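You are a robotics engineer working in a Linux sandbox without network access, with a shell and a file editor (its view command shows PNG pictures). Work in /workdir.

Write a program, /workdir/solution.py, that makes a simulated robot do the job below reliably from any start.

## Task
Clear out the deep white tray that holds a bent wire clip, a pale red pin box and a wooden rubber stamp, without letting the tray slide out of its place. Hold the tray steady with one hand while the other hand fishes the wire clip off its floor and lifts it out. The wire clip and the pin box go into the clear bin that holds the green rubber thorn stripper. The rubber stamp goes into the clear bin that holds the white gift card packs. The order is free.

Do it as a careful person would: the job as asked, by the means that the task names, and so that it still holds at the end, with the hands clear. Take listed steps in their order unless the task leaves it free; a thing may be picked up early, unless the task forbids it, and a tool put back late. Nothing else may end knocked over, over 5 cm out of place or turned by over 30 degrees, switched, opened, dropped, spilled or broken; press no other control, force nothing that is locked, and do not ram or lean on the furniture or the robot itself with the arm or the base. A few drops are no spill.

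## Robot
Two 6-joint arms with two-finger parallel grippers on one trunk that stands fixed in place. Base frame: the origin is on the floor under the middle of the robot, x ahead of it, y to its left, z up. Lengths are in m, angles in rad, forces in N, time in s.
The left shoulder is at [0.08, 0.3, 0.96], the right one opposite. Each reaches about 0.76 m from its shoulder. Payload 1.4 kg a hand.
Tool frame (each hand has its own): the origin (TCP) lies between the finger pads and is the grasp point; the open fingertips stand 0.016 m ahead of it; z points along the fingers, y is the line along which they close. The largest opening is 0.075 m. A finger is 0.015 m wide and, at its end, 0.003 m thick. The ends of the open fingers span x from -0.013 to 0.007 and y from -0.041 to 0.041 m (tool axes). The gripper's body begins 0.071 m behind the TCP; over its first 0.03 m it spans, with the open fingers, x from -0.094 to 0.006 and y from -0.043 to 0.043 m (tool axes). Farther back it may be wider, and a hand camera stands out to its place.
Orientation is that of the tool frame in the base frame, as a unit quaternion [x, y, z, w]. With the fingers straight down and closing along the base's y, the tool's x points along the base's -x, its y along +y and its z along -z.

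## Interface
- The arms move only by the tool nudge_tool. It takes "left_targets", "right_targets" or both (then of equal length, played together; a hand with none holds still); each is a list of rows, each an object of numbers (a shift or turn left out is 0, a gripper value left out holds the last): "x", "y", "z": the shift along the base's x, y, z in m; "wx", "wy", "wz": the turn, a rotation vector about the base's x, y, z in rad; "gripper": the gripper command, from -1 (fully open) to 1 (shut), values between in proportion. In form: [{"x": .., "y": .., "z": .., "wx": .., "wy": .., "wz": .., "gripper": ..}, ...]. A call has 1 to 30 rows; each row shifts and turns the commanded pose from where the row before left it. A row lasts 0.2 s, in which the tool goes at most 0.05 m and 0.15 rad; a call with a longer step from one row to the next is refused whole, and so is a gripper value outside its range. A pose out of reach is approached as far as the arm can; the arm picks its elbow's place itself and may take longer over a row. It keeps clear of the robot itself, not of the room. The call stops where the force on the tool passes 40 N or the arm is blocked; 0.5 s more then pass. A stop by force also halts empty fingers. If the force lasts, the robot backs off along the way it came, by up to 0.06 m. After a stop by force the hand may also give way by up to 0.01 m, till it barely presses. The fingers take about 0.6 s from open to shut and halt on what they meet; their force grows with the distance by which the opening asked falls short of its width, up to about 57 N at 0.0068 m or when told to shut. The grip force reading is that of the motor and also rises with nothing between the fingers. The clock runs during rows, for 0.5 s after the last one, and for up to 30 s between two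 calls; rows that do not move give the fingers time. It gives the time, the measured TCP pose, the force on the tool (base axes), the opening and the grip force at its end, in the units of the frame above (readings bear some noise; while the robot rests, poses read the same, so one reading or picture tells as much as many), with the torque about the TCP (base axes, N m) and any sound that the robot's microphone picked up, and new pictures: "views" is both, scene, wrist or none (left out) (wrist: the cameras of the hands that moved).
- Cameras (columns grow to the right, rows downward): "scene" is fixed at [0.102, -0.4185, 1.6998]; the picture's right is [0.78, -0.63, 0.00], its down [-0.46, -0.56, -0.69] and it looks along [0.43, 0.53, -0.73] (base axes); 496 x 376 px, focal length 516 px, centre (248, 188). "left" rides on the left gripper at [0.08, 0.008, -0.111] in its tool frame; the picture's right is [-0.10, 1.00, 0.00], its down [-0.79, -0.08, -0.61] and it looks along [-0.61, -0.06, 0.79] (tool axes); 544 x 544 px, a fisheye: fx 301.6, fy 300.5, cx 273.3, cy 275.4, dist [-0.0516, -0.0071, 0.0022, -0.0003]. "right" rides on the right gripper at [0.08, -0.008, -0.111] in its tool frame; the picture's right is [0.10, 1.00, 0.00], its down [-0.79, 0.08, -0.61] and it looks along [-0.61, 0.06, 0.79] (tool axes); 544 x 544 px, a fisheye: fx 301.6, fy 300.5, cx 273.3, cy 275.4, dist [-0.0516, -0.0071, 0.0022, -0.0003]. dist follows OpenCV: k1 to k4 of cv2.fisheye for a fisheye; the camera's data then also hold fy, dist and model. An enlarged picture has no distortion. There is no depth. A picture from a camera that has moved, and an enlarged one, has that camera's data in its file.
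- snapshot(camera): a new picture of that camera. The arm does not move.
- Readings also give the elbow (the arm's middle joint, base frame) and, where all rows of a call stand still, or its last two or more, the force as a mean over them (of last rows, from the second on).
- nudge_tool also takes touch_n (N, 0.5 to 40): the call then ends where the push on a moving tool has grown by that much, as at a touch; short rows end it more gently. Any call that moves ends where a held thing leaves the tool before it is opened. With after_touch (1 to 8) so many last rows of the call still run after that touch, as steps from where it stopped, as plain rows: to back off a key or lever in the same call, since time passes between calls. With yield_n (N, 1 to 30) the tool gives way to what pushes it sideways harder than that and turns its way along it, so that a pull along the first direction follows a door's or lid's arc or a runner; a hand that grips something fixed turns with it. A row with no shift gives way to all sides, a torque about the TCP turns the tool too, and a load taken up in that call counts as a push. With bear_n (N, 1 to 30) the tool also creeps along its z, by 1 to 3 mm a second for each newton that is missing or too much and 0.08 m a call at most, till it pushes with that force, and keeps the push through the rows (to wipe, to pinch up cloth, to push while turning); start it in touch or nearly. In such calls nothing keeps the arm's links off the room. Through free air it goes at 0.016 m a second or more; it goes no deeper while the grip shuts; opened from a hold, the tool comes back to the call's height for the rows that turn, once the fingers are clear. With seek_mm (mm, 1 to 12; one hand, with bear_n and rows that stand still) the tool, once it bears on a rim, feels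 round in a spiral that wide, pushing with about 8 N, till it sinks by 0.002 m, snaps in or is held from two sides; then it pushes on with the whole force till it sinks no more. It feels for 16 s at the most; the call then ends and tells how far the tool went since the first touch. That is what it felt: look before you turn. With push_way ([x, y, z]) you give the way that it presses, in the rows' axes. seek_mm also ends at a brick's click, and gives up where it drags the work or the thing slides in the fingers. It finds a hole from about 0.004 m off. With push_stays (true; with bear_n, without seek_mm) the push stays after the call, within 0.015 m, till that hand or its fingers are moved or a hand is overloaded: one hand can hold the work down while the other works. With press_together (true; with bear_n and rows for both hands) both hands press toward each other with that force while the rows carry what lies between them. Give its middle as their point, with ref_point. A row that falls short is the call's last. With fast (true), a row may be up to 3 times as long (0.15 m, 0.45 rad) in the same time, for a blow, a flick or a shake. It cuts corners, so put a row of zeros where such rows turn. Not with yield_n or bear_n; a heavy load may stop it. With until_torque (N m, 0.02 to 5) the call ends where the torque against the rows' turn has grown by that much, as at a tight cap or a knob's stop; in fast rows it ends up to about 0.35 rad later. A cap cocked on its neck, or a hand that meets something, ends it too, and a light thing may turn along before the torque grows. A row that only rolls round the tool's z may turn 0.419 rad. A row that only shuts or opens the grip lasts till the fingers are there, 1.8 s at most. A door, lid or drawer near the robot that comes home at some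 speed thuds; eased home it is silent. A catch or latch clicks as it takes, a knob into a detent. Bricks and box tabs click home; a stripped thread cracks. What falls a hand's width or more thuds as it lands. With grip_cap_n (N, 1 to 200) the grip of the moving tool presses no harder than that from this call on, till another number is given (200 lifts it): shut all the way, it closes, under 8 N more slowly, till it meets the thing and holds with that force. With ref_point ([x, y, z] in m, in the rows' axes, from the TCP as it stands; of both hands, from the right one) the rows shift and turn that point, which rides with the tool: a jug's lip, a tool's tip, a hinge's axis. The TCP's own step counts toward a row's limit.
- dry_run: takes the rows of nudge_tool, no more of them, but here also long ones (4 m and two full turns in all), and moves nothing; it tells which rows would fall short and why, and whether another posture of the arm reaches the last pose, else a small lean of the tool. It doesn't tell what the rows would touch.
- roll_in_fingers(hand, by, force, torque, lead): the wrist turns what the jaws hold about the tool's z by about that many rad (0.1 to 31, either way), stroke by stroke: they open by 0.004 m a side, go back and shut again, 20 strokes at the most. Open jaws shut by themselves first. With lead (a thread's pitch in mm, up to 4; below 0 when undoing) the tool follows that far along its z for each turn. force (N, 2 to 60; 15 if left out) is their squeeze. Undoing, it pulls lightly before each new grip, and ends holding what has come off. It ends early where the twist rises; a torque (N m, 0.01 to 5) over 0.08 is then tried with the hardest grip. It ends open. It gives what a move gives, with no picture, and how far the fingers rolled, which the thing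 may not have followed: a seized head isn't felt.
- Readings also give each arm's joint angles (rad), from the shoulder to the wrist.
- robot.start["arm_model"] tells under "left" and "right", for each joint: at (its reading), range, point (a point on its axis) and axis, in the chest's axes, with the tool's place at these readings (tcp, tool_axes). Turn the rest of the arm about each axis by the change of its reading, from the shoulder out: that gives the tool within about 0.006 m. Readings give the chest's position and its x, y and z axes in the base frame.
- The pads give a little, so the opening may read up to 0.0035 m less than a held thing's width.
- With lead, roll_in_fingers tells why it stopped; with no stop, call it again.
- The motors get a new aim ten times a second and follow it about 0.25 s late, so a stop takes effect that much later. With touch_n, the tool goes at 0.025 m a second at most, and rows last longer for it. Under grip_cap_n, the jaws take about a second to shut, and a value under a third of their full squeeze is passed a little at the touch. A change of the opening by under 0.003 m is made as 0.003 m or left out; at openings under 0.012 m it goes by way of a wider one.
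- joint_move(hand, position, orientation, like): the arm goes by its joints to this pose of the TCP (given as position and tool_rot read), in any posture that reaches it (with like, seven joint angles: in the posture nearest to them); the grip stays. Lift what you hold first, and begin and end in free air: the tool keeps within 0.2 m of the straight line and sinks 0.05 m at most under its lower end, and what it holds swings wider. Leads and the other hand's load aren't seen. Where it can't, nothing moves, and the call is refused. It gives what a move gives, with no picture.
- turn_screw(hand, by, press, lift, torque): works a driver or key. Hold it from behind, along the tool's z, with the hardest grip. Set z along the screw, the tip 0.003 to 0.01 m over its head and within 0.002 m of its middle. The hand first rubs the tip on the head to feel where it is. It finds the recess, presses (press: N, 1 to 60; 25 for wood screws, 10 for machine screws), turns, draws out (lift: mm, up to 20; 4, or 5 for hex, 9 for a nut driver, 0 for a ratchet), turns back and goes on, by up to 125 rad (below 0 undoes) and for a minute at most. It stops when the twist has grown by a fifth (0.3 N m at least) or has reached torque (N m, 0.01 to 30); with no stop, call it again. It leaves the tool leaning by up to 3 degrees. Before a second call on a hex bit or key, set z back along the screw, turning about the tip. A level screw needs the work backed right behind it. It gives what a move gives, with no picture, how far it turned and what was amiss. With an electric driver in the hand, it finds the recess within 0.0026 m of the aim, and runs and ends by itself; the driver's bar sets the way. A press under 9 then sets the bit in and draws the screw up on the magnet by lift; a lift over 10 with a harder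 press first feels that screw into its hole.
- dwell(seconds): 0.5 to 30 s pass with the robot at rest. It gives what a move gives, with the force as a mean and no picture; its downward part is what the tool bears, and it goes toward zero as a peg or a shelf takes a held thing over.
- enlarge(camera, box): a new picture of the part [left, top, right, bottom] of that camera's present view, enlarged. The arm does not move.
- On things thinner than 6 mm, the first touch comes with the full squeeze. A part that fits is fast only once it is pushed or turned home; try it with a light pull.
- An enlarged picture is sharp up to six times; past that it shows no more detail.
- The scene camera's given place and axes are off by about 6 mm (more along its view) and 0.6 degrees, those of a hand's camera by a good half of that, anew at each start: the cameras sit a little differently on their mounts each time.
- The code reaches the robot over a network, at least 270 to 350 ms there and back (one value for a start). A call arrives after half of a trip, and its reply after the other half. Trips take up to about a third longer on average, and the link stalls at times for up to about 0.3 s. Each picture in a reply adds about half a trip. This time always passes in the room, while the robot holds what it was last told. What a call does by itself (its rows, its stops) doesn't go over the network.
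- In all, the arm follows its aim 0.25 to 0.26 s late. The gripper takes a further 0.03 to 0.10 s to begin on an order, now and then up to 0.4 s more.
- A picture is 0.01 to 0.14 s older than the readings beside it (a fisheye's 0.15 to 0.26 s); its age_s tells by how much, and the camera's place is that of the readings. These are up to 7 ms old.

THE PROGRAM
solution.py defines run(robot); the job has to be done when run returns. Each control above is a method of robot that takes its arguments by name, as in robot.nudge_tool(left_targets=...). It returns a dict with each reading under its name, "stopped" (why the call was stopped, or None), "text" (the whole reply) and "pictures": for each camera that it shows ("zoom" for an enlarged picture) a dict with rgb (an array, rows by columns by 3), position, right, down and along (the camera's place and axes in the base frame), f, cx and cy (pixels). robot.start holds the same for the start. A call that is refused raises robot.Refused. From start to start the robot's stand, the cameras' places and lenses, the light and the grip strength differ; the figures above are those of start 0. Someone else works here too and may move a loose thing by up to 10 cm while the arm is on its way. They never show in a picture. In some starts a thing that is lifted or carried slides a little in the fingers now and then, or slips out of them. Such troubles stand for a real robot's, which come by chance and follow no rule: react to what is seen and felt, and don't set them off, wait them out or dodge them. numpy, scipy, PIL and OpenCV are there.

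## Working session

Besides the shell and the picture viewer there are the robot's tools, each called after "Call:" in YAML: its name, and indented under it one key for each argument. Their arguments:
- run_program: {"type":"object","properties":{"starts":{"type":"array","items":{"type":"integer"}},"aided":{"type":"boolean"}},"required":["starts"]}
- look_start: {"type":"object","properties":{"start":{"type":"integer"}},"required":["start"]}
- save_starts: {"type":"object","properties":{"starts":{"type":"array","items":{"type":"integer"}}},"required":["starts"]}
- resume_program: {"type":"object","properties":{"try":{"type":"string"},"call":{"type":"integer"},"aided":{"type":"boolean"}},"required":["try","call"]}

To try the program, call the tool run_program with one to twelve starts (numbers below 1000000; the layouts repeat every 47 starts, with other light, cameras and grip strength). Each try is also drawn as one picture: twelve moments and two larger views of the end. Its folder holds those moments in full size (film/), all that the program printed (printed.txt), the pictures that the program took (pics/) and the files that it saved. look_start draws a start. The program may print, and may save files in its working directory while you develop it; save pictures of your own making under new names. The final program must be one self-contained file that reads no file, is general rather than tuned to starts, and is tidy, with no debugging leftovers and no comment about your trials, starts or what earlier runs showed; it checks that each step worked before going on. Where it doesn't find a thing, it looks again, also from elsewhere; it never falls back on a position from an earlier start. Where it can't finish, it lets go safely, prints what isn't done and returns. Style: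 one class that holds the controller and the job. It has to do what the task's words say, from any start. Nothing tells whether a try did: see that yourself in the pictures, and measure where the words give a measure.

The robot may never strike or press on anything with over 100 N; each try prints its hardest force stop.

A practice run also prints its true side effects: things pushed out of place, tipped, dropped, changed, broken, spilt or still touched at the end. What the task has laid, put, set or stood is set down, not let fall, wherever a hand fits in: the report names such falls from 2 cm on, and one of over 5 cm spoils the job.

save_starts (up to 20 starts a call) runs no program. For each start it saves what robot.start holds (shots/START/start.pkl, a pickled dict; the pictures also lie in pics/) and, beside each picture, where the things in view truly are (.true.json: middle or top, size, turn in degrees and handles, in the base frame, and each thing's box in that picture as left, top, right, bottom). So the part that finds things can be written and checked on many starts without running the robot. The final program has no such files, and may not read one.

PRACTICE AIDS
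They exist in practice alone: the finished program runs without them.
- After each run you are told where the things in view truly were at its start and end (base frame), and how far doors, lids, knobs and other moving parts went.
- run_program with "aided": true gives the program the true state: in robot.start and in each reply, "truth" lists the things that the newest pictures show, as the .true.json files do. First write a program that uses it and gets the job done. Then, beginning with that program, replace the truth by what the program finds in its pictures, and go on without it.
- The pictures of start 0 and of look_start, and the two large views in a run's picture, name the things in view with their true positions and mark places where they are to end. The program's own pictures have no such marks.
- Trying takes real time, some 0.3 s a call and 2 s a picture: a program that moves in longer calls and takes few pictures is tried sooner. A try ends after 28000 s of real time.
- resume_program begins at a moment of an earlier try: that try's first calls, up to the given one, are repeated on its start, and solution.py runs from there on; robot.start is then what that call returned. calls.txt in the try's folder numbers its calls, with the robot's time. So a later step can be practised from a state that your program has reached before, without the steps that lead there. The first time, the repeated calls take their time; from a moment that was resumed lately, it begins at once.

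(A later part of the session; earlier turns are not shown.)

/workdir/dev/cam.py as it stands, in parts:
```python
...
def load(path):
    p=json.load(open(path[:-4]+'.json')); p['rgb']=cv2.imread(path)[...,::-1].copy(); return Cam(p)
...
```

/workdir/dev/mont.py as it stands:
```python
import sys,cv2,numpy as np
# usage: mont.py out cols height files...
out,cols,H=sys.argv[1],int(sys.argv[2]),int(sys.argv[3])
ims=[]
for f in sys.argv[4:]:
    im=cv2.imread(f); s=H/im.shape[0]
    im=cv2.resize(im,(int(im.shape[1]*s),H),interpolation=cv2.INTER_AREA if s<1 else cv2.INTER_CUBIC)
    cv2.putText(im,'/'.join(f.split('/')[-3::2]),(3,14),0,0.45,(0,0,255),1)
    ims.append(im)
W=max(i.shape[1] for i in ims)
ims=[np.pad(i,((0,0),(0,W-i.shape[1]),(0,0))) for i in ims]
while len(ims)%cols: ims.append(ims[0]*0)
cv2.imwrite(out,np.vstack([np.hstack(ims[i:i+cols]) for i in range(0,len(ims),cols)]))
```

Call:
run_program:
  starts: [2]

```text
start 2: the program ran to its end; ended at 187 s after 125 calls; force stops 0; side effects: wire clip is still touched; picture: runs/007_start2/film.png
truly, at the start (base frame, m): rubber stamp middle [0.54, -0.055, 0.943], turned 0.0 degrees; card bin middle [0.56, -0.185, 0.934], turned 90.0 degrees; ribbon tray middle [0.54, 0.02, 0.936], turned 90.0 degrees; bent wire clip middle [0.547, 0.075, 0.913], turned 90.0 degrees; tool bin middle [0.56, 0.235, 0.934], turned 90.0 degrees; pin box middle [0.54, 0.005, 0.924], turned 0.0 degrees; lace roll middle [0.488, 0.275, 0.921], turned 89.0 degrees; gold ring middle [0.527, -0.229, 0.909], turned 130.0 degrees; gold ring middle [0.529, -0.229, 0.912], turned -150.0 degrees; gold ring middle [0.528, -0.215, 0.915], turned -90.0 degrees; gold ring middle [0.529, -0.206, 0.912],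 turned -130.0 degrees; ring tub middle [0.54, -0.217, 0.926], turned 90.0 degrees; thorn stripper middle [0.549, 0.236, 0.906], turned 89.0 degrees; gold ring middle [0.552, -0.22, 0.915], turned -110.0 degrees; gold ring middle [0.551, -0.206, 0.912], turned -170.0 degrees; gift card pack middle [0.54, -0.178, 0.942], turned 90.0 degrees
truly, at the end (base frame, m): rubber stamp middle [0.613, -0.179, 0.943], turned -66.0 degrees; card bin middle [0.56, -0.185, 0.934], turned 90.0 degrees; ribbon tray middle [0.539, 0.027, 0.936], turned 91.0 degrees; bent wire clip middle [0.541, 0.258, 1.024], turned 76.0 degrees; tool bin middle [0.561, 0.235, 0.934], turned 90.0 degrees; pin box middle [0.541, 0.217, 0.928], turned -1.0 degrees; lace roll middle [0.489, 0.275, 0.921], turned 89.0 degrees; stub wire bundle middle [0.585, 0.293, 0.909], turned 90.0 degrees; thorn stripper middle [0.55, 0.236, 0.906], turned 89.0 degrees; wire paddle middle [0.613, 0.235, 0.912], turned 89.0 degrees; chalkboard tag middle [0.629, 0.226, 0.916], turned 89.0 degrees; small peg middle [0.649, 0.253, 0.907], turned 89.0 degrees; push pin middle [0.649, 0.195, 0.914], turned 89.0 degrees; push pin middle [0.649, 0.179, 0.914], turned 89.0 degrees; gold ring middle [0.529, -0.229, 0.912], turned -150.0 degrees; gold ring middle [0.528, -0.216, 0.915], turned -90.0 degrees
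r [-0.   0.1  0.7] [-0.3  0.2 -0.1] F [5.6, -4.4, 1.3] w 0.0661 0.2 
grip t93 n 55 err [-0.3 -0.9  3.2] [-0.6  0.2 -0.2] F [-2.4, 2.5, 0.2] w 0.0395 13.5 
  tilt 38 -> 43 0.14
   first [-1.4  0.  -0.4] lift t95 n 56 err [-1.4  0.  -0.4] [-0.7  0.5  0.1] F [-5.4, 5.4, -4.1] w 0.0395 13.4 
 look left sc 84 [ 0.7 -0.3  1.6] [-0.2 -0.3  0.2]
   first [-3.3 -2.  -7.7] carry t104 n 62 err [1.4 0.3 3.8] [-0.2 -0.5 -0.1] F [2.2, -0.9, 0.9] w 0.0395 13.7 
 look left sc 60 [-1.  -1.3 -0. ] [-0.  -0.  -0.2]
   first [-2.9  0.2  4.4] down t112 n 68 err [ 2.5 -0.   2.6] [-0.1 -0.3  0. ] F [-2.3, -0.1, 4.6] w 0.0395 13.5 
 look left sc 40 [0. 0. 0.] [0. 0. 0.]
open t115 n 70 err [ 2.5 -0.2  3.6] [-0.2 -0.4  0. ] F [-0.7, -0.9, -0.1] w 0.0525 0.0 
  tilt 30 -> 38 0.10
 look right sc 88 [0.5 0.1 0.6] [-0.  -0.2  0. ]
   first [-0.5 -0.7 -5.6] hold t129 n 79 err [0.6 0.6 2. ] [ 0.1 -0.4  0.1] F [5.1, 2.5, 1.2] w 0.0347 0.1 
 look right sc 88 [-1.5 -0.3  0. ] [-0.3  0.2 -0.4]
hold t132 n 81 err [-1.1  0.3  0.9] [-0.1  0.1 -0.3] F [0.8, -0.1, 0.1] w 0.0347 0.0 
pinch t135 n 82 err [-1.2 -0.   1.6] [-0.1 -0.1 -0.4] F [1.2, 1.7, 0.0] w 0.0028 13.1 
 look right sc 91 [ 1.2  1.3 -2. ] [ 0.1  0.1 -0.2]
 look left sc 63 [ 0.4  1.  -1.9] [0.4 0.1 0.3]
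   first [ 4.4 -2.9 11. ] clip t148 n 92 err [-0.4 -2.6 -2.8] [-0.5 -0.3 -0.6] F [0.1, -0.8, 2.9] w 0.0297 0.1 
 look left sc 57 [-2.6 -5.   1.1] [ 0.6  0.  -0.6]
clip t154 n 97 err [-0.9 -1.4 -0.9] [-0.4  0.6  0. ] F [-3.5, -4.6, 1.8] w 0.0294 0.1 
touch t155 n 98 err [ 0.3 -4.9  3.2] [-1.  -0.4 -0.5] F [2.7, -1.5, 1.3] w 0.0297 0.1 
touch t156 n 99 err [ 1.7 -5.1  5.8] [-1.1 -0.8 -0.4] F [8.6, -3.9, 2.6] w 0.0297 0.1 
touch t157 n 100 err [ 2.6 -6.   8.4] [-1.2 -1.2 -0.5] F [6.1, -2.5, 4.5] w 0.0297 0.1 
touch t158 n 101 err [ 4.1 -6.5 11.2] [-1.6 -1.6 -0.4] F [8.9, -3.7, 5.5] w 0.0297 0.1 
   first [-0.4 -1.5 -0.9] clip t161 n 103 err [ 0.3 -1.1 -0.2] [-0.2 -0.1 -0.1] F [-0.5, -0.1, -0.2] w 0.0297 0.1 
 look left sc 51 [ 0.1  0.7 -0.7] [ 0.5 -0.1 -0.1]
grip t164 n 105 err [-0.4  0.5  0.5] [ 0.5  0.  -0.1] F [-1.6, 0.4, 0.1] w 0.0028 22.2 
 look left sc 46 [ 0.9 -0.4  0.3] [ 0.1 -0.3  0. ]
   first [-2.6 -0.6  2.2] lift t173 n 111 err [ 1.6 -0.1 -5. ] [0.1 0.4 0.1] F [6.5, -2.3, 2.8] w 0.0028 21.4 
 look left sc 72 [ 1.9 -6.3 -1.9] [-0.3  0.1 -0.1]
   first [-0.7 -0.7 -6.5] carry t178 n 114 err [-0.4  0.6 -0.7] [ 0.1  0.2 -0.2] F [7.3, 1.2, 2.8] w 0.0028 21.5 
 look left sc 101 [ 0.2 -1.2  1.2] [-0.4 -0.   0. ]
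  tilt 30 -> 39 0.09
```

```bash
cd /workdir && head -30 runs/007_start2/printed.txt; ls runs/007_start2/pics/*.png | wc -l; python3 dev/mont.py view/m1.png 7 300 $(ls runs/007_start2/pics/*.png | tail -n +7)
```

```text
[537.9  20.8   0. ] [  21. -204.    0.] [ 21. 215.   0.] -0.10706991776531907
 look right sc 103 [-3.7 -2.7 -1. ] [ 0.9  0.6 -1.8]
 look right sc 72 [-0.5  3.6 -0.8] [ 0.1 -0.   0.4]
 look right sc 93 [-1.4 -1.3 -1.5] [-0.8  0.  -0.7]
   first [-1.9  0.1 -9.8] stamp t27 n 14 err [-0.  -0.8  0.5] [ 0.3 -0.2 -0.1] F [-2.8, 0.8, -0.4] w 0.0549 0.1 
 look right sc 83 [-2.5 -0.7 -0.3] [ 0.  -0.1 -0.3]
stamp t32 n 18 err [ 0.4 -0.6 -0.9] [-0.2  0.3  0. ] F [-5.7, -1.4, -1.9] w 0.0549 0.1 
grip t34 n 19 err [-0.9 -1.3 -6.2] [-0.2  1.   0.1] F [-11.6, -4.2, -0.8] w 0.0255 21.5 
  tilt 38 -> 43 0.12
   first [-1.9  1.1  2.9] lift t41 n 24 err [ -3.9  -0.9 -14.3] [-0.7  2.3  0.1] F [2.7, 0.4, 0.4] w 0.0255 20.3 
 look right sc 75 [ 1.5 -0.6 -0.2] [-0.  -0.2  0.1]
  tilt 38 -> 44 0.14
   first [-3.8  1.9  1.4] carry t50 n 30 err [ -1.4  -0.7 -13.8] [-0.4  1.6 -0.1] F [9.2, 3.8, 4.2] w 0.0255 20.5 
 look right sc 27 [-0.3 -0.1 -2.2] [-0.1  0.3 -0. ]
   first [-3.9  0.8 -5.5] down t56 n 34 err [0.3 0.2 1. ] [ 0.  -0.2 -0. ] F [-1.9, 0.6, -1.6] w 0.0255 20.1 
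 look right sc 23 [0. 0. 0.] [0. 0. 0.]
open t58 n 36 err [ 1.  -0.   1.3] [ 0.2 -0.4 -0.3] F [0.2, 0.8, -0.7] w 0.0546 0.0 
 look left sc 102 [-2.3  1.8  1.5] [ 1.2 -0.4  0.7]
 look left sc 64 [-0.5 -3.2  0.6] [-0.2 -0.2 -0.1]
  tilt 40 -> 41 0.20
 look left sc 110 [-0.2  1.1 -5.5] [ 0.5 -0.3  0.3]
   first [-1.8 -2.8 -5.3] box t89 n 53 err [ 0.8 -0.2  1.7] [-0.3 -0.3  0.1] F [6.0, -4.7, 1.5] w 0.0661 0.2 
 look left sc 76 [-0.9  0.3 -1. ] [-0.   0.5 -0.1]
box t90 n 54 err [-0.   0.1  0.7] [-0.3  0.2 -0.1] F [5.6, -4.4, 1.3] w 0.0661 0.2 
grip t93 n 55 err [-0.3 -0.9  3.2] [-0.6  0.2 -0.2] F [-2.4, 2.5, 0.2] w 0.0395 13.5 
  tilt 38 -> 43 0.14
   first [-1.4  0.  -0.4] lift t95 n 56 err [-1.4  0.  -0.4] [-0.7  0.5  0.1] F [-5.4, 5.4, -4.1] w 0.0395 13.4 
 look left sc 84 [ 0.7 -0.3  1.6] [-0.2 -0.3  0.2]
   first [-3.3 -2.  -7.7] carry t104 n 62 err [1.4 0.3 3.8] [-0.2 -0.5 -0.1] F [2.2, -0.9, 0.9] w 0.0395 13.7 
 look left sc 60 [-1.  -1.3 -0. ] [-0.  -0.  -0.2]
33
```

View /workdir/view/m1.png

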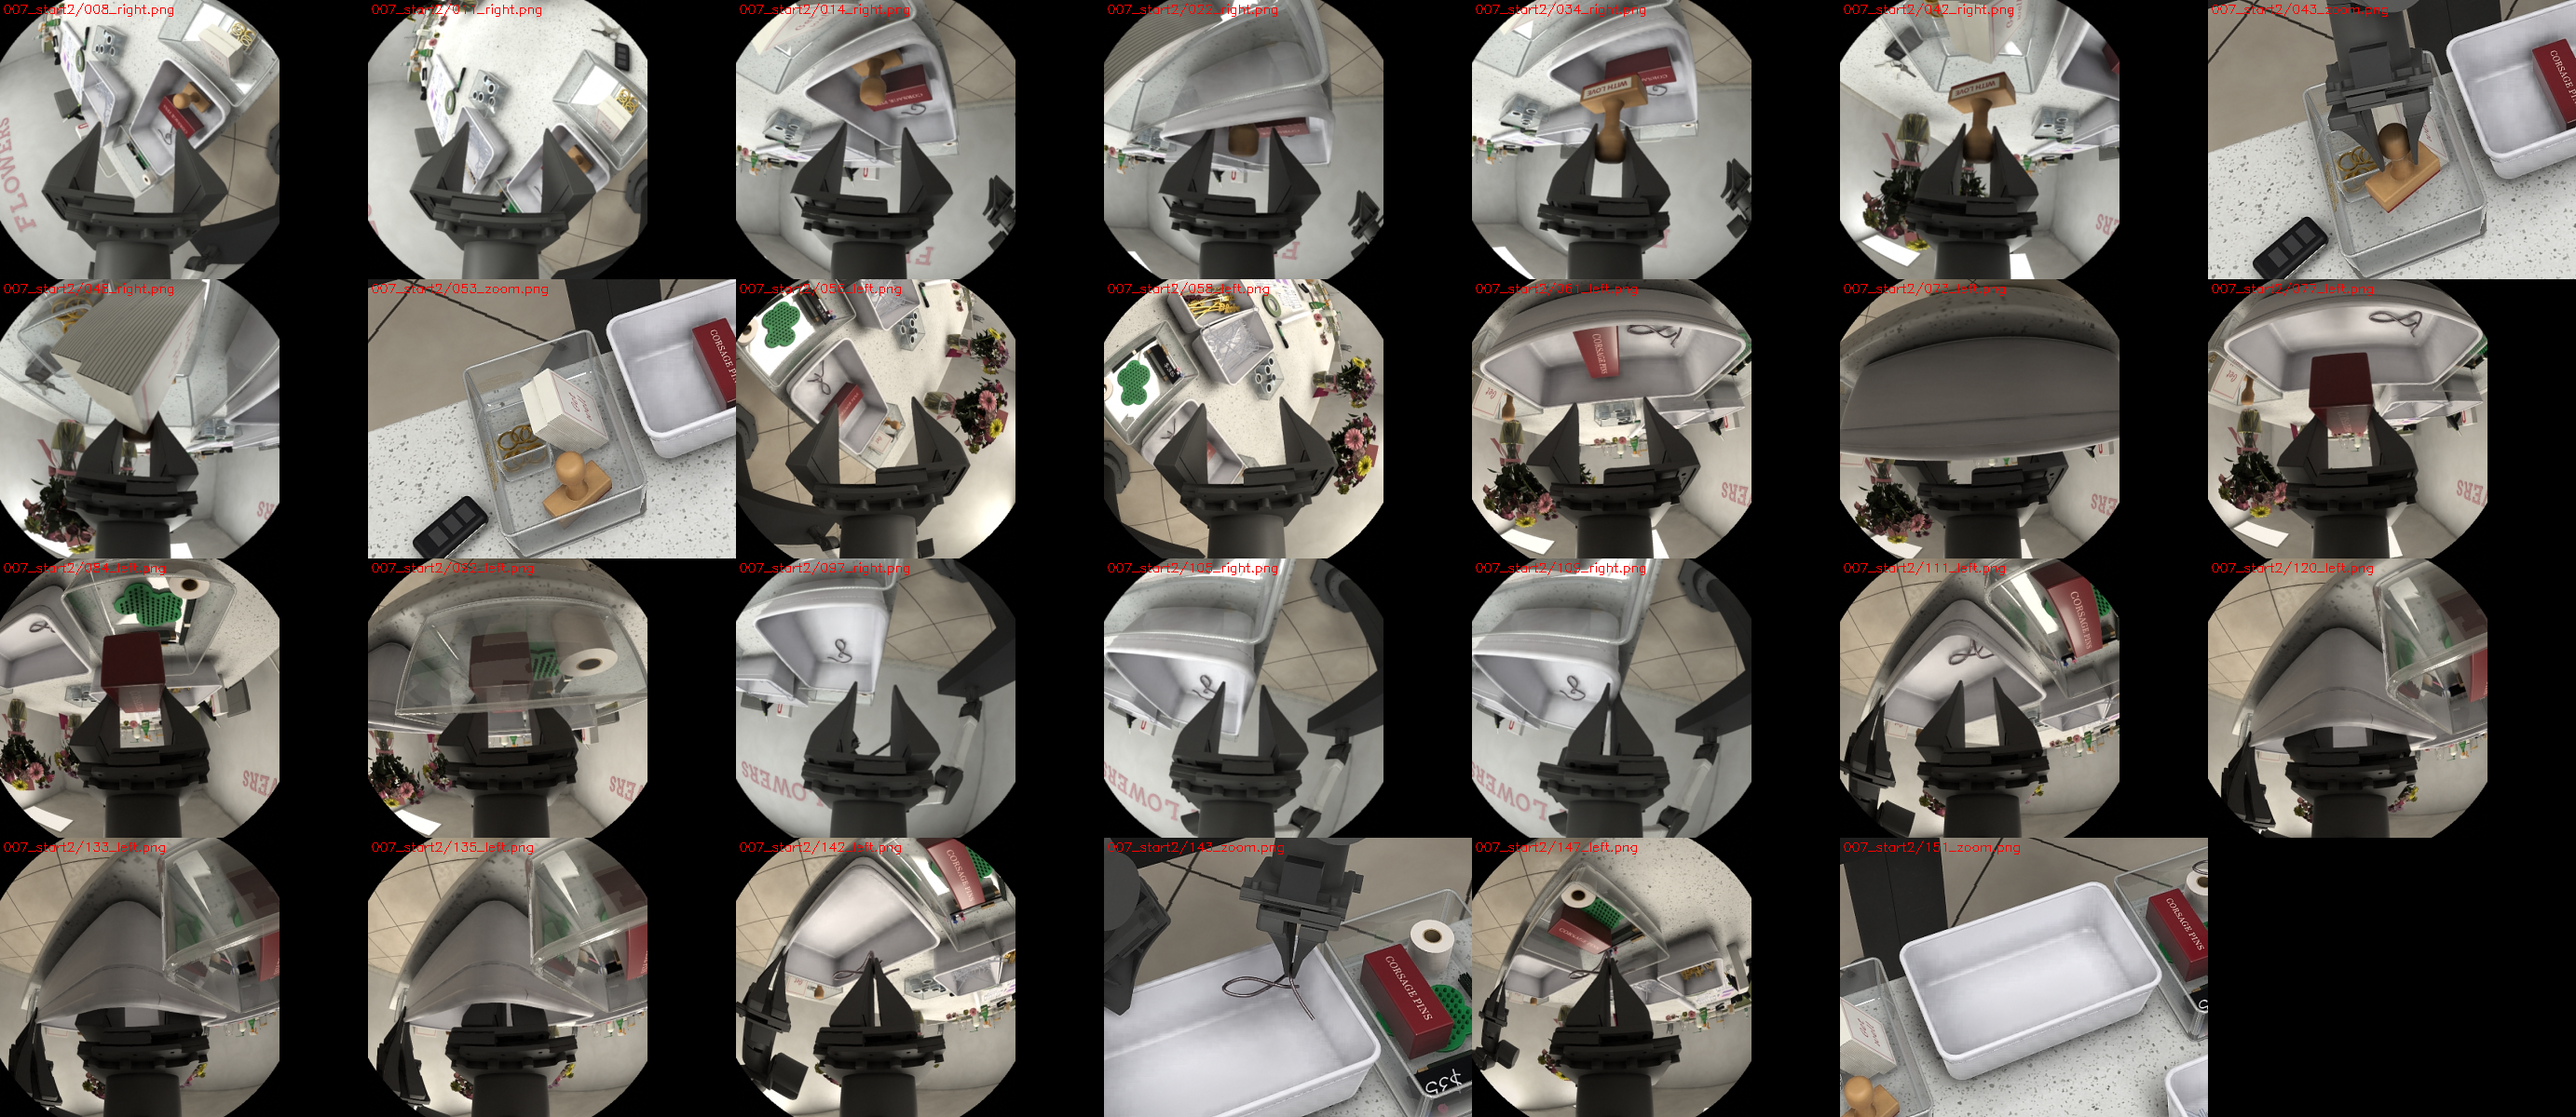

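```bash
cd /workdir && cat > dev/u7.py <<'E'
import pickle,sys,numpy as np
np.set_printoptions(linewidth=220,suppress=True,precision=2,formatter={'float':lambda v:'%5.2f'%v})
D=pickle.load(open(sys.argv[1]+'/log.pkl','rb'))
for i,l in enumerate(D['log']):
    if int(sys.argv[2])<=i<int(sys.argv[3]):
        a=l['aims'];last=a[-1]-(a[-2] if len(a)>1 else l['a0'])
        print('%3d'%i,l['h'][0],'%2d'%len(a),'dA',np.degrees(last).clip(-9,9),'dq',np.degrees(l['q']-l['q0']).clip(-9,9),'lag',np.degrees(a[-1]-l['q']),'el %.2f'%l['q'][2],l['op'] if l['op'] is not None else '')
E
python3 dev/u7.py runs/007_start2 6 70
```

```text
  6 r 12 dA [-0.91 -5.24  9.00 -7.50 -4.00  4.75] dq [-6.70  9.00 -9.00  9.00 -9.00  9.00] lag [-0.28 -0.53  0.19 -0.61 -0.46  0.11] el 0.47 0.055
  7 r  1 dA [ 0.00  0.00  0.00  0.00  0.00  0.00] dq [ 0.00  0.00  0.00  0.00  0.00  0.00] lag [-0.28 -0.53  0.19 -0.61 -0.46  0.11] el 0.47 
  8 r  1 dA [-0.51  0.64 -2.22  0.42 -1.53 -0.38] dq [-0.52 -0.46 -0.57 -0.92 -1.49 -0.23] lag [-0.27  0.57 -1.46  0.72 -0.50 -0.05] el 0.46 
  9 r  1 dA [ 0.01  1.10 -1.65  1.33 -0.04 -0.15] dq [ 0.00 -0.34  1.09 -0.11  0.00  0.00] lag [-0.27  2.01 -4.20  2.17 -0.54 -0.20] el 0.47 
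 10 r  5 dA [-0.06 -0.64  4.24 -3.91 -0.13  0.03] dq [-0.29 -7.85  9.00 -9.00 -0.63  0.00] lag [-0.27 -0.91 -0.12 -0.33 -0.58 -0.06] el 1.03 
 11 r  1 dA [-0.27 -0.91 -0.12 -0.33 -0.58 -0.06] dq [-0.29 -1.03  0.69 -0.80 -0.74  0.00] lag [-0.25 -0.78 -0.93  0.13 -0.42 -0.12] el 1.04 
 12 r  1 dA [ 0.02  0.12 -0.81  0.47  0.16 -0.06] dq [ 0.00 -0.29 -0.97  0.40  0.06  0.00] lag [-0.23 -0.37 -0.76  0.20 -0.31 -0.18] el 1.02 
 13 r  1 dA [ 0.02  0.41  0.17  0.07  0.11 -0.06] dq [-0.11 -0.11  1.09 -0.69 -0.06  0.00] lag [-0.10  0.16 -1.69  0.96 -0.15 -0.24] el 1.04 
 14 r  1 dA [ 0.00  0.00  0.00  0.00  0.00  0.00] dq [ 0.11  0.00  0.00  0.00  0.00  0.00] lag [-0.21  0.16 -1.69  0.96 -0.15 -0.24] el 1.04 
 15 r  1 dA [ 0.05  1.57 -2.82  1.85 -0.06 -0.39] dq [-0.11  0.23 -2.01  1.38  0.00 -0.29] lag [-0.05  1.50 -2.50  1.43 -0.21 -0.34] el 1.01 
 16 r  1 dA [ 0.17  1.34 -0.32  0.48 -0.06 -0.10] dq [ 0.29  1.38 -1.32  1.09  0.00 -0.11] lag [-0.17  1.46 -1.50  0.82 -0.27 -0.33] el 0.98 
 17 r  1 dA [-0.12 -0.04  0.51 -0.61 -0.06  0.01] dq [-0.17  0.40 -0.17  0.00  0.00 -0.11] lag [-0.12  1.02 -0.82  0.21 -0.33 -0.20] el 0.98 
 18 r  1 dA [ 0.00  0.00  0.00  0.00  0.00  0.00] dq [-0.11  0.29  0.52 -0.11 -0.34  0.00] lag [-0.01  0.74 -1.34  0.33  0.02 -0.20] el 0.99 0
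 19 r  7 dA [-0.17  3.30 -9.00  5.15 -0.38  0.14] dq [-0.80  7.62 -9.00  9.00 -2.06  0.40] lag [-0.38 -0.13  1.08 -0.85 -0.61  0.22] el 0.39 
 20 r  1 dA [-0.38 -0.13  1.08 -0.85 -0.61  0.22] dq [-0.29 -0.80  4.76 -2.41 -0.40  0.40] lag [-0.47  0.54 -2.59  0.71 -0.82  0.04] el 0.47 
 21 r  1 dA [-0.09  0.67 -3.09  1.56 -0.21 -0.18] dq [-0.40 -0.92 -1.49  0.63 -0.52  0.00] lag [-0.16  2.12 -4.19  1.63 -0.51 -0.14] el 0.44 
 22 r  1 dA [ 0.31  1.47  0.00  0.93  0.31 -0.18] dq [ 0.11  1.03  0.92  0.57  0.00 -0.29] lag [ 0.03  2.56 -5.11  1.99 -0.21 -0.04] el 0.46 
 23 r  1 dA [ 0.19  0.00  0.00  0.35  0.31  0.11] dq [ 0.17  0.00  0.57 -0.40  0.00  0.11] lag [ 0.06  2.56 -5.68  2.74  0.10 -0.04] el 0.47 
 24 r  1 dA [ 0.00  0.00  0.00  0.00  0.00  0.00] dq [ 0.00  0.00  0.00  0.00  0.00  0.00] lag [ 0.06  2.56 -5.68  2.74  0.10 -0.04] el 0.47 
 25 r 12 dA [-0.51  4.10 -7.95  4.61  3.31  3.78] dq [-6.19 -2.12  2.12 -6.02  9.00  9.00] lag [-0.15  2.77 -4.90  2.35  0.57  0.36] el 0.51 
 26 r  1 dA [-0.15  2.01 -2.01  2.01  0.57  0.36] dq [-0.11  1.60 -0.80  1.60  1.03  0.57] lag [-0.19  3.17 -6.10  2.75  0.11  0.16] el 0.49 
 27 r  1 dA [-0.04  0.00  0.00  0.00 -0.46 -0.21] dq [-0.06  1.89 -4.07  2.23 -0.34  0.00] lag [-0.18  1.28 -2.04  0.51 -0.00 -0.05] el 0.42 
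 28 r  1 dA [ 0.02 -0.72  0.00 -1.49 -0.11 -0.21] dq [ 0.06 -1.20  2.18 -2.29 -0.06  0.00] lag [-0.21  1.76 -4.21  1.31 -0.06 -0.26] el 0.46 
 29 r  1 dA [-0.04  0.48  0.00  0.80 -0.06 -0.21] dq [-0.06  0.00  1.32 -0.52  0.00 -0.11] lag [-0.20  2.24 -5.53  2.63 -0.11 -0.36] el 0.48 
 30 r  1 dA [ 0.00  0.00  0.00  0.00  0.00  0.00] dq [ 0.00  0.00  0.40 -0.11  0.00  0.00] lag [-0.20  2.24 -5.93  2.74 -0.11 -0.36] el 0.49 
 31 r  7 dA [-0.08  0.23  1.96 -1.54 -0.35  0.16] dq [-0.52 -2.46  9.00 -9.00 -2.41  0.52] lag [-0.24  0.12 -1.10  0.01 -0.14  0.38] el 0.85 
 32 r  1 dA [-0.24  0.12 -1.10  0.01 -0.14  0.38] dq [-0.23  0.00 -0.52  0.11 -0.11  0.63] lag [-0.26  0.25 -1.68 -0.09 -0.16  0.13] el 0.84 
 33 r  1 dA [-0.02  0.12 -0.58 -0.10 -0.03 -0.25] dq [ 0.00  0.00 -0.52 -0.23  0.00 -0.23] lag [-0.27  0.37 -1.74  0.04 -0.19  0.12] el 0.83 
 34 r  1 dA [ 0.00  0.00  0.00  0.00  0.00  0.00] dq [ 0.00  0.00  0.00  0.00  0.00  0.00] lag [-0.27  0.37 -1.74  0.04 -0.19  0.12] el 0.83 
 35 r  1 dA [ 0.00  0.00  0.00  0.00  0.00  0.00] dq [-0.06  0.00  0.00 -0.17  0.00  0.23] lag [-0.22  0.37 -1.74  0.21 -0.19 -0.11] el 0.83 0.055
 36 r  5 dA [ 0.21  2.20 -7.70  4.66  0.53 -0.24] dq [ 0.57  0.46 -9.00  9.00  2.12 -0.74] lag [ 0.25  2.48 -3.98  2.23  0.34 -0.50] el 0.49 
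 37 r  7 dA [-4.39 -8.26  5.14  2.88 -4.09 -4.15] dq [-9.00 -9.00  9.00 -9.00 -9.00 -9.00] lag [ 0.00  0.44 -0.44  0.92 -0.02 -0.32] el 2.01 0.075
 38 l 16 dA [ 0.40  2.46 -3.02  1.15 -0.95 -6.33] dq [ 9.00  9.00 -9.00 -9.00  3.38 -9.00] lag [ 0.05  0.42 -0.60  0.18 -0.58 -0.25] el 1.58 
 39 l  1 dA [ 0.00  0.00  0.00  0.00  0.00  0.00] dq [ 0.00  0.11 -0.23  0.00  0.00  0.00] lag [ 0.05  0.31 -0.37  0.18 -0.58 -0.25] el 1.58 
 40 l  4 dA [-0.84  5.36 -7.91  2.44  3.90 -1.44] dq [-2.86  9.00 -9.00  8.19  9.00 -5.39] lag [-0.52  1.00 -1.10  0.58  0.32 -0.54] el 1.11 
 41 l  1 dA [ 0.00  0.00  0.00  0.00  0.00  0.00] dq [-0.11  0.00 -0.11  0.00  0.00  0.00] lag [-0.40  1.00 -0.99  0.58  0.32 -0.54] el 1.11 
 42 l 17 dA [ 0.29 -2.18  5.68 -3.23 -0.57  6.78] dq [ 9.00  9.00 -9.00  9.00  3.90  9.00] lag [ 0.36  0.26 -1.98  1.05 -0.21  0.13] el 0.52 0.066
 43 l  1 dA [ 0.00  0.00  0.00  0.00  0.00  0.00] dq [ 0.11  0.00  0.17  0.00  0.00  0.00] lag [ 0.24  0.26 -2.15  1.05 -0.21  0.13] el 0.53 
 44 l  1 dA [ 0.23  3.74 -9.00  5.74 -0.92  0.07] dq [ 0.17  0.80 -6.02  3.50 -0.86  0.00] lag [ 0.30  3.20 -6.19  3.30 -0.27  0.20] el 0.42 
 45 l  1 dA [ 0.06  1.74  0.00  0.95 -0.06  0.07] dq [ 0.11  2.01 -0.46  1.49 -0.40  0.11] lag [ 0.24  2.94 -5.74  2.76  0.07  0.16] el 0.41 
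 46 l  1 dA [-0.06  0.00  0.00  0.00  0.34 -0.04] dq [-0.23  0.00 -0.23  0.00 -0.11 -0.11] lag [ 0.41  2.94 -5.51  2.76  0.53  0.23] el 0.41 
 47 l  1 dA [ 0.17  0.00  0.00  0.00  0.46  0.07] dq [ 0.23  0.00  1.43 -0.57  0.29  0.00] lag [ 0.36  2.94 -6.94  3.33  0.70  0.30] el 0.43 
 48 l  6 dA [-0.20  0.12  2.78 -2.81 -0.41  0.01] dq [-0.40 -4.81  9.00 -9.00 -1.32  0.29] lag [-0.47 -0.47 -0.26  0.32 -0.43  0.08] el 0.92 
 49 l  1 dA [-0.47 -0.47 -0.26  0.32 -0.43  0.08] dq [-0.63  0.00 -0.23  0.57 -0.46  0.11] lag [-0.31 -0.94 -0.30  0.06 -0.41  0.04] el 0.91 
 50 l  1 dA [ 0.16 -0.47 -0.03 -0.26  0.02 -0.04] dq [ 0.00 -0.06 -0.40  0.11  0.00  0.00] lag [-0.16 -1.35  0.07 -0.31 -0.39  0.01] el 0.90 
 51 l  1 dA [ 0.16 -0.41  0.37 -0.37  0.02 -0.04] dq [ 0.11 -0.52  0.00 -0.23  0.00  0.00] lag [-0.11 -1.25  0.44 -0.45 -0.36 -0.03] el 0.90 
 52 l  1 dA [ 0.04  0.10  0.37 -0.14  0.02 -0.04] dq [ 0.00 -0.11  0.52 -0.46  0.00  0.00] lag [-0.07 -1.03  0.29 -0.13 -0.34 -0.06] el 0.91 
 53 l  1 dA [ 0.00  0.00  0.00  0.00  0.00  0.00] dq [ 0.00  0.00  0.11  0.00  0.00  0.00] lag [-0.07 -1.03  0.17 -0.13 -0.34 -0.06] el 0.92 
 54 l  1 dA [ 0.00  0.00  0.00  0.00  0.00  0.00] dq [ 0.00 -0.17 -0.23  0.17 -0.34  0.00] lag [-0.07 -0.86  0.40 -0.31  0.01 -0.06] el 0.91 0
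 55 l  6 dA [ 0.17  3.10 -9.00  5.45  0.61 -0.19] dq [ 0.80  3.50 -9.00  9.00  2.92 -0.52] lag [ 0.16  0.92 -1.68  0.63  0.72 -0.54] el 0.45 
 56 l  1 dA [ 0.00  0.00  0.00  0.00  0.00  0.00] dq [ 0.00  0.00  0.00  0.00  0.00  0.00] lag [ 0.16  0.92 -1.68  0.63  0.72 -0.54] el 0.45 
 57 l 11 dA [-2.59 -0.70  0.90  0.02 -1.65 -2.04] dq [-9.00 -9.00  9.00 -9.00 -9.00 -9.00] lag [-0.54 -0.20 -1.00 -0.01 -0.77 -0.44] el 1.25 
 58 l  1 dA [-0.54 -0.20 -1.00 -0.01 -0.77 -0.44] dq [-0.69  0.11 -0.52  0.00 -1.15 -0.46] lag [-0.40 -0.51 -1.48 -0.01 -0.40 -0.41] el 1.24 
 59 l  1 dA [ 0.15 -0.31 -0.48 -0.01  0.37  0.02] dq [ 0.11 -0.40 -0.69  0.23  0.11  0.06] lag [-0.37 -0.42 -1.28 -0.25 -0.15 -0.45] el 1.23 
 60 l  1 dA [ 0.03  0.09  0.20 -0.24  0.26 -0.03] dq [ 0.00  0.00 -0.29 -0.23  0.00 -0.06] lag [-0.34 -0.33 -0.78 -0.25  0.11 -0.43] el 1.22 
 61 l  1 dA [ 0.03  0.09  0.49 -0.01  0.26  0.02] dq [-0.11  0.00  0.00  0.00  0.00 -0.11] lag [-0.19 -0.24 -0.29 -0.26  0.37 -0.29] el 1.22 
 62 l  1 dA [ 0.00  0.00  0.00  0.00  0.00  0.00] dq [ 0.00  0.00  0.00  0.00  0.00  0.00] lag [-0.19 -0.24 -0.29 -0.26  0.37 -0.29] el 1.22 
 63 l  9 dA [ 0.03  0.49  1.79 -2.13 -0.01  0.05] dq [ 0.00 -0.34  9.00 -9.00  0.00  0.11] lag [ 0.07  0.86 -0.21 -0.60  0.32  0.06] el 1.59 
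 64 l  1 dA [ 0.07  0.86 -0.21 -0.60  0.32  0.06] dq [ 0.11  0.23  0.17 -0.63  0.11  0.00] lag [ 0.02  1.48 -0.59 -0.56  0.53  0.13] el 1.59 
 65 l  1 dA [-0.05  0.63 -0.38  0.04  0.21  0.06] dq [-0.11  0.00  0.00  0.00  0.00  0.00] lag [ 0.09  2.11 -0.97 -0.52  0.74  0.19] el 1.59 
 66 l  1 dA [ 0.07  0.52 -0.38  0.04  0.21  0.06] dq [ 0.17  0.80 -1.09  0.29  0.17  0.00] lag [-0.02  1.83 -0.27 -0.78  0.78  0.26] el 1.57 
 67 l  1 dA [-0.10 -0.17  0.71 -0.25  0.04  0.06] dq [-0.17  0.00  0.00 -0.06  0.00  0.06] lag [ 0.05  1.66  0.44 -0.97  0.82  0.26] el 1.57 
 68 l  1 dA [ 0.00  0.00  0.00  0.00  0.00  0.00] dq [ 0.00  0.00  0.00  0.00  0.00  0.00] lag [ 0.05  1.66  0.44 -0.97  0.82  0.26] el 1.57 
 69 l  1 dA [ 0.00  0.00  0.00  0.00  0.00  0.00] dq [ 0.00 -0.11  0.00  0.00 -0.06  0.00] lag [ 0.05  1.77  0.44 -0.97  0.87  0.26] el 1.57 0.052
```

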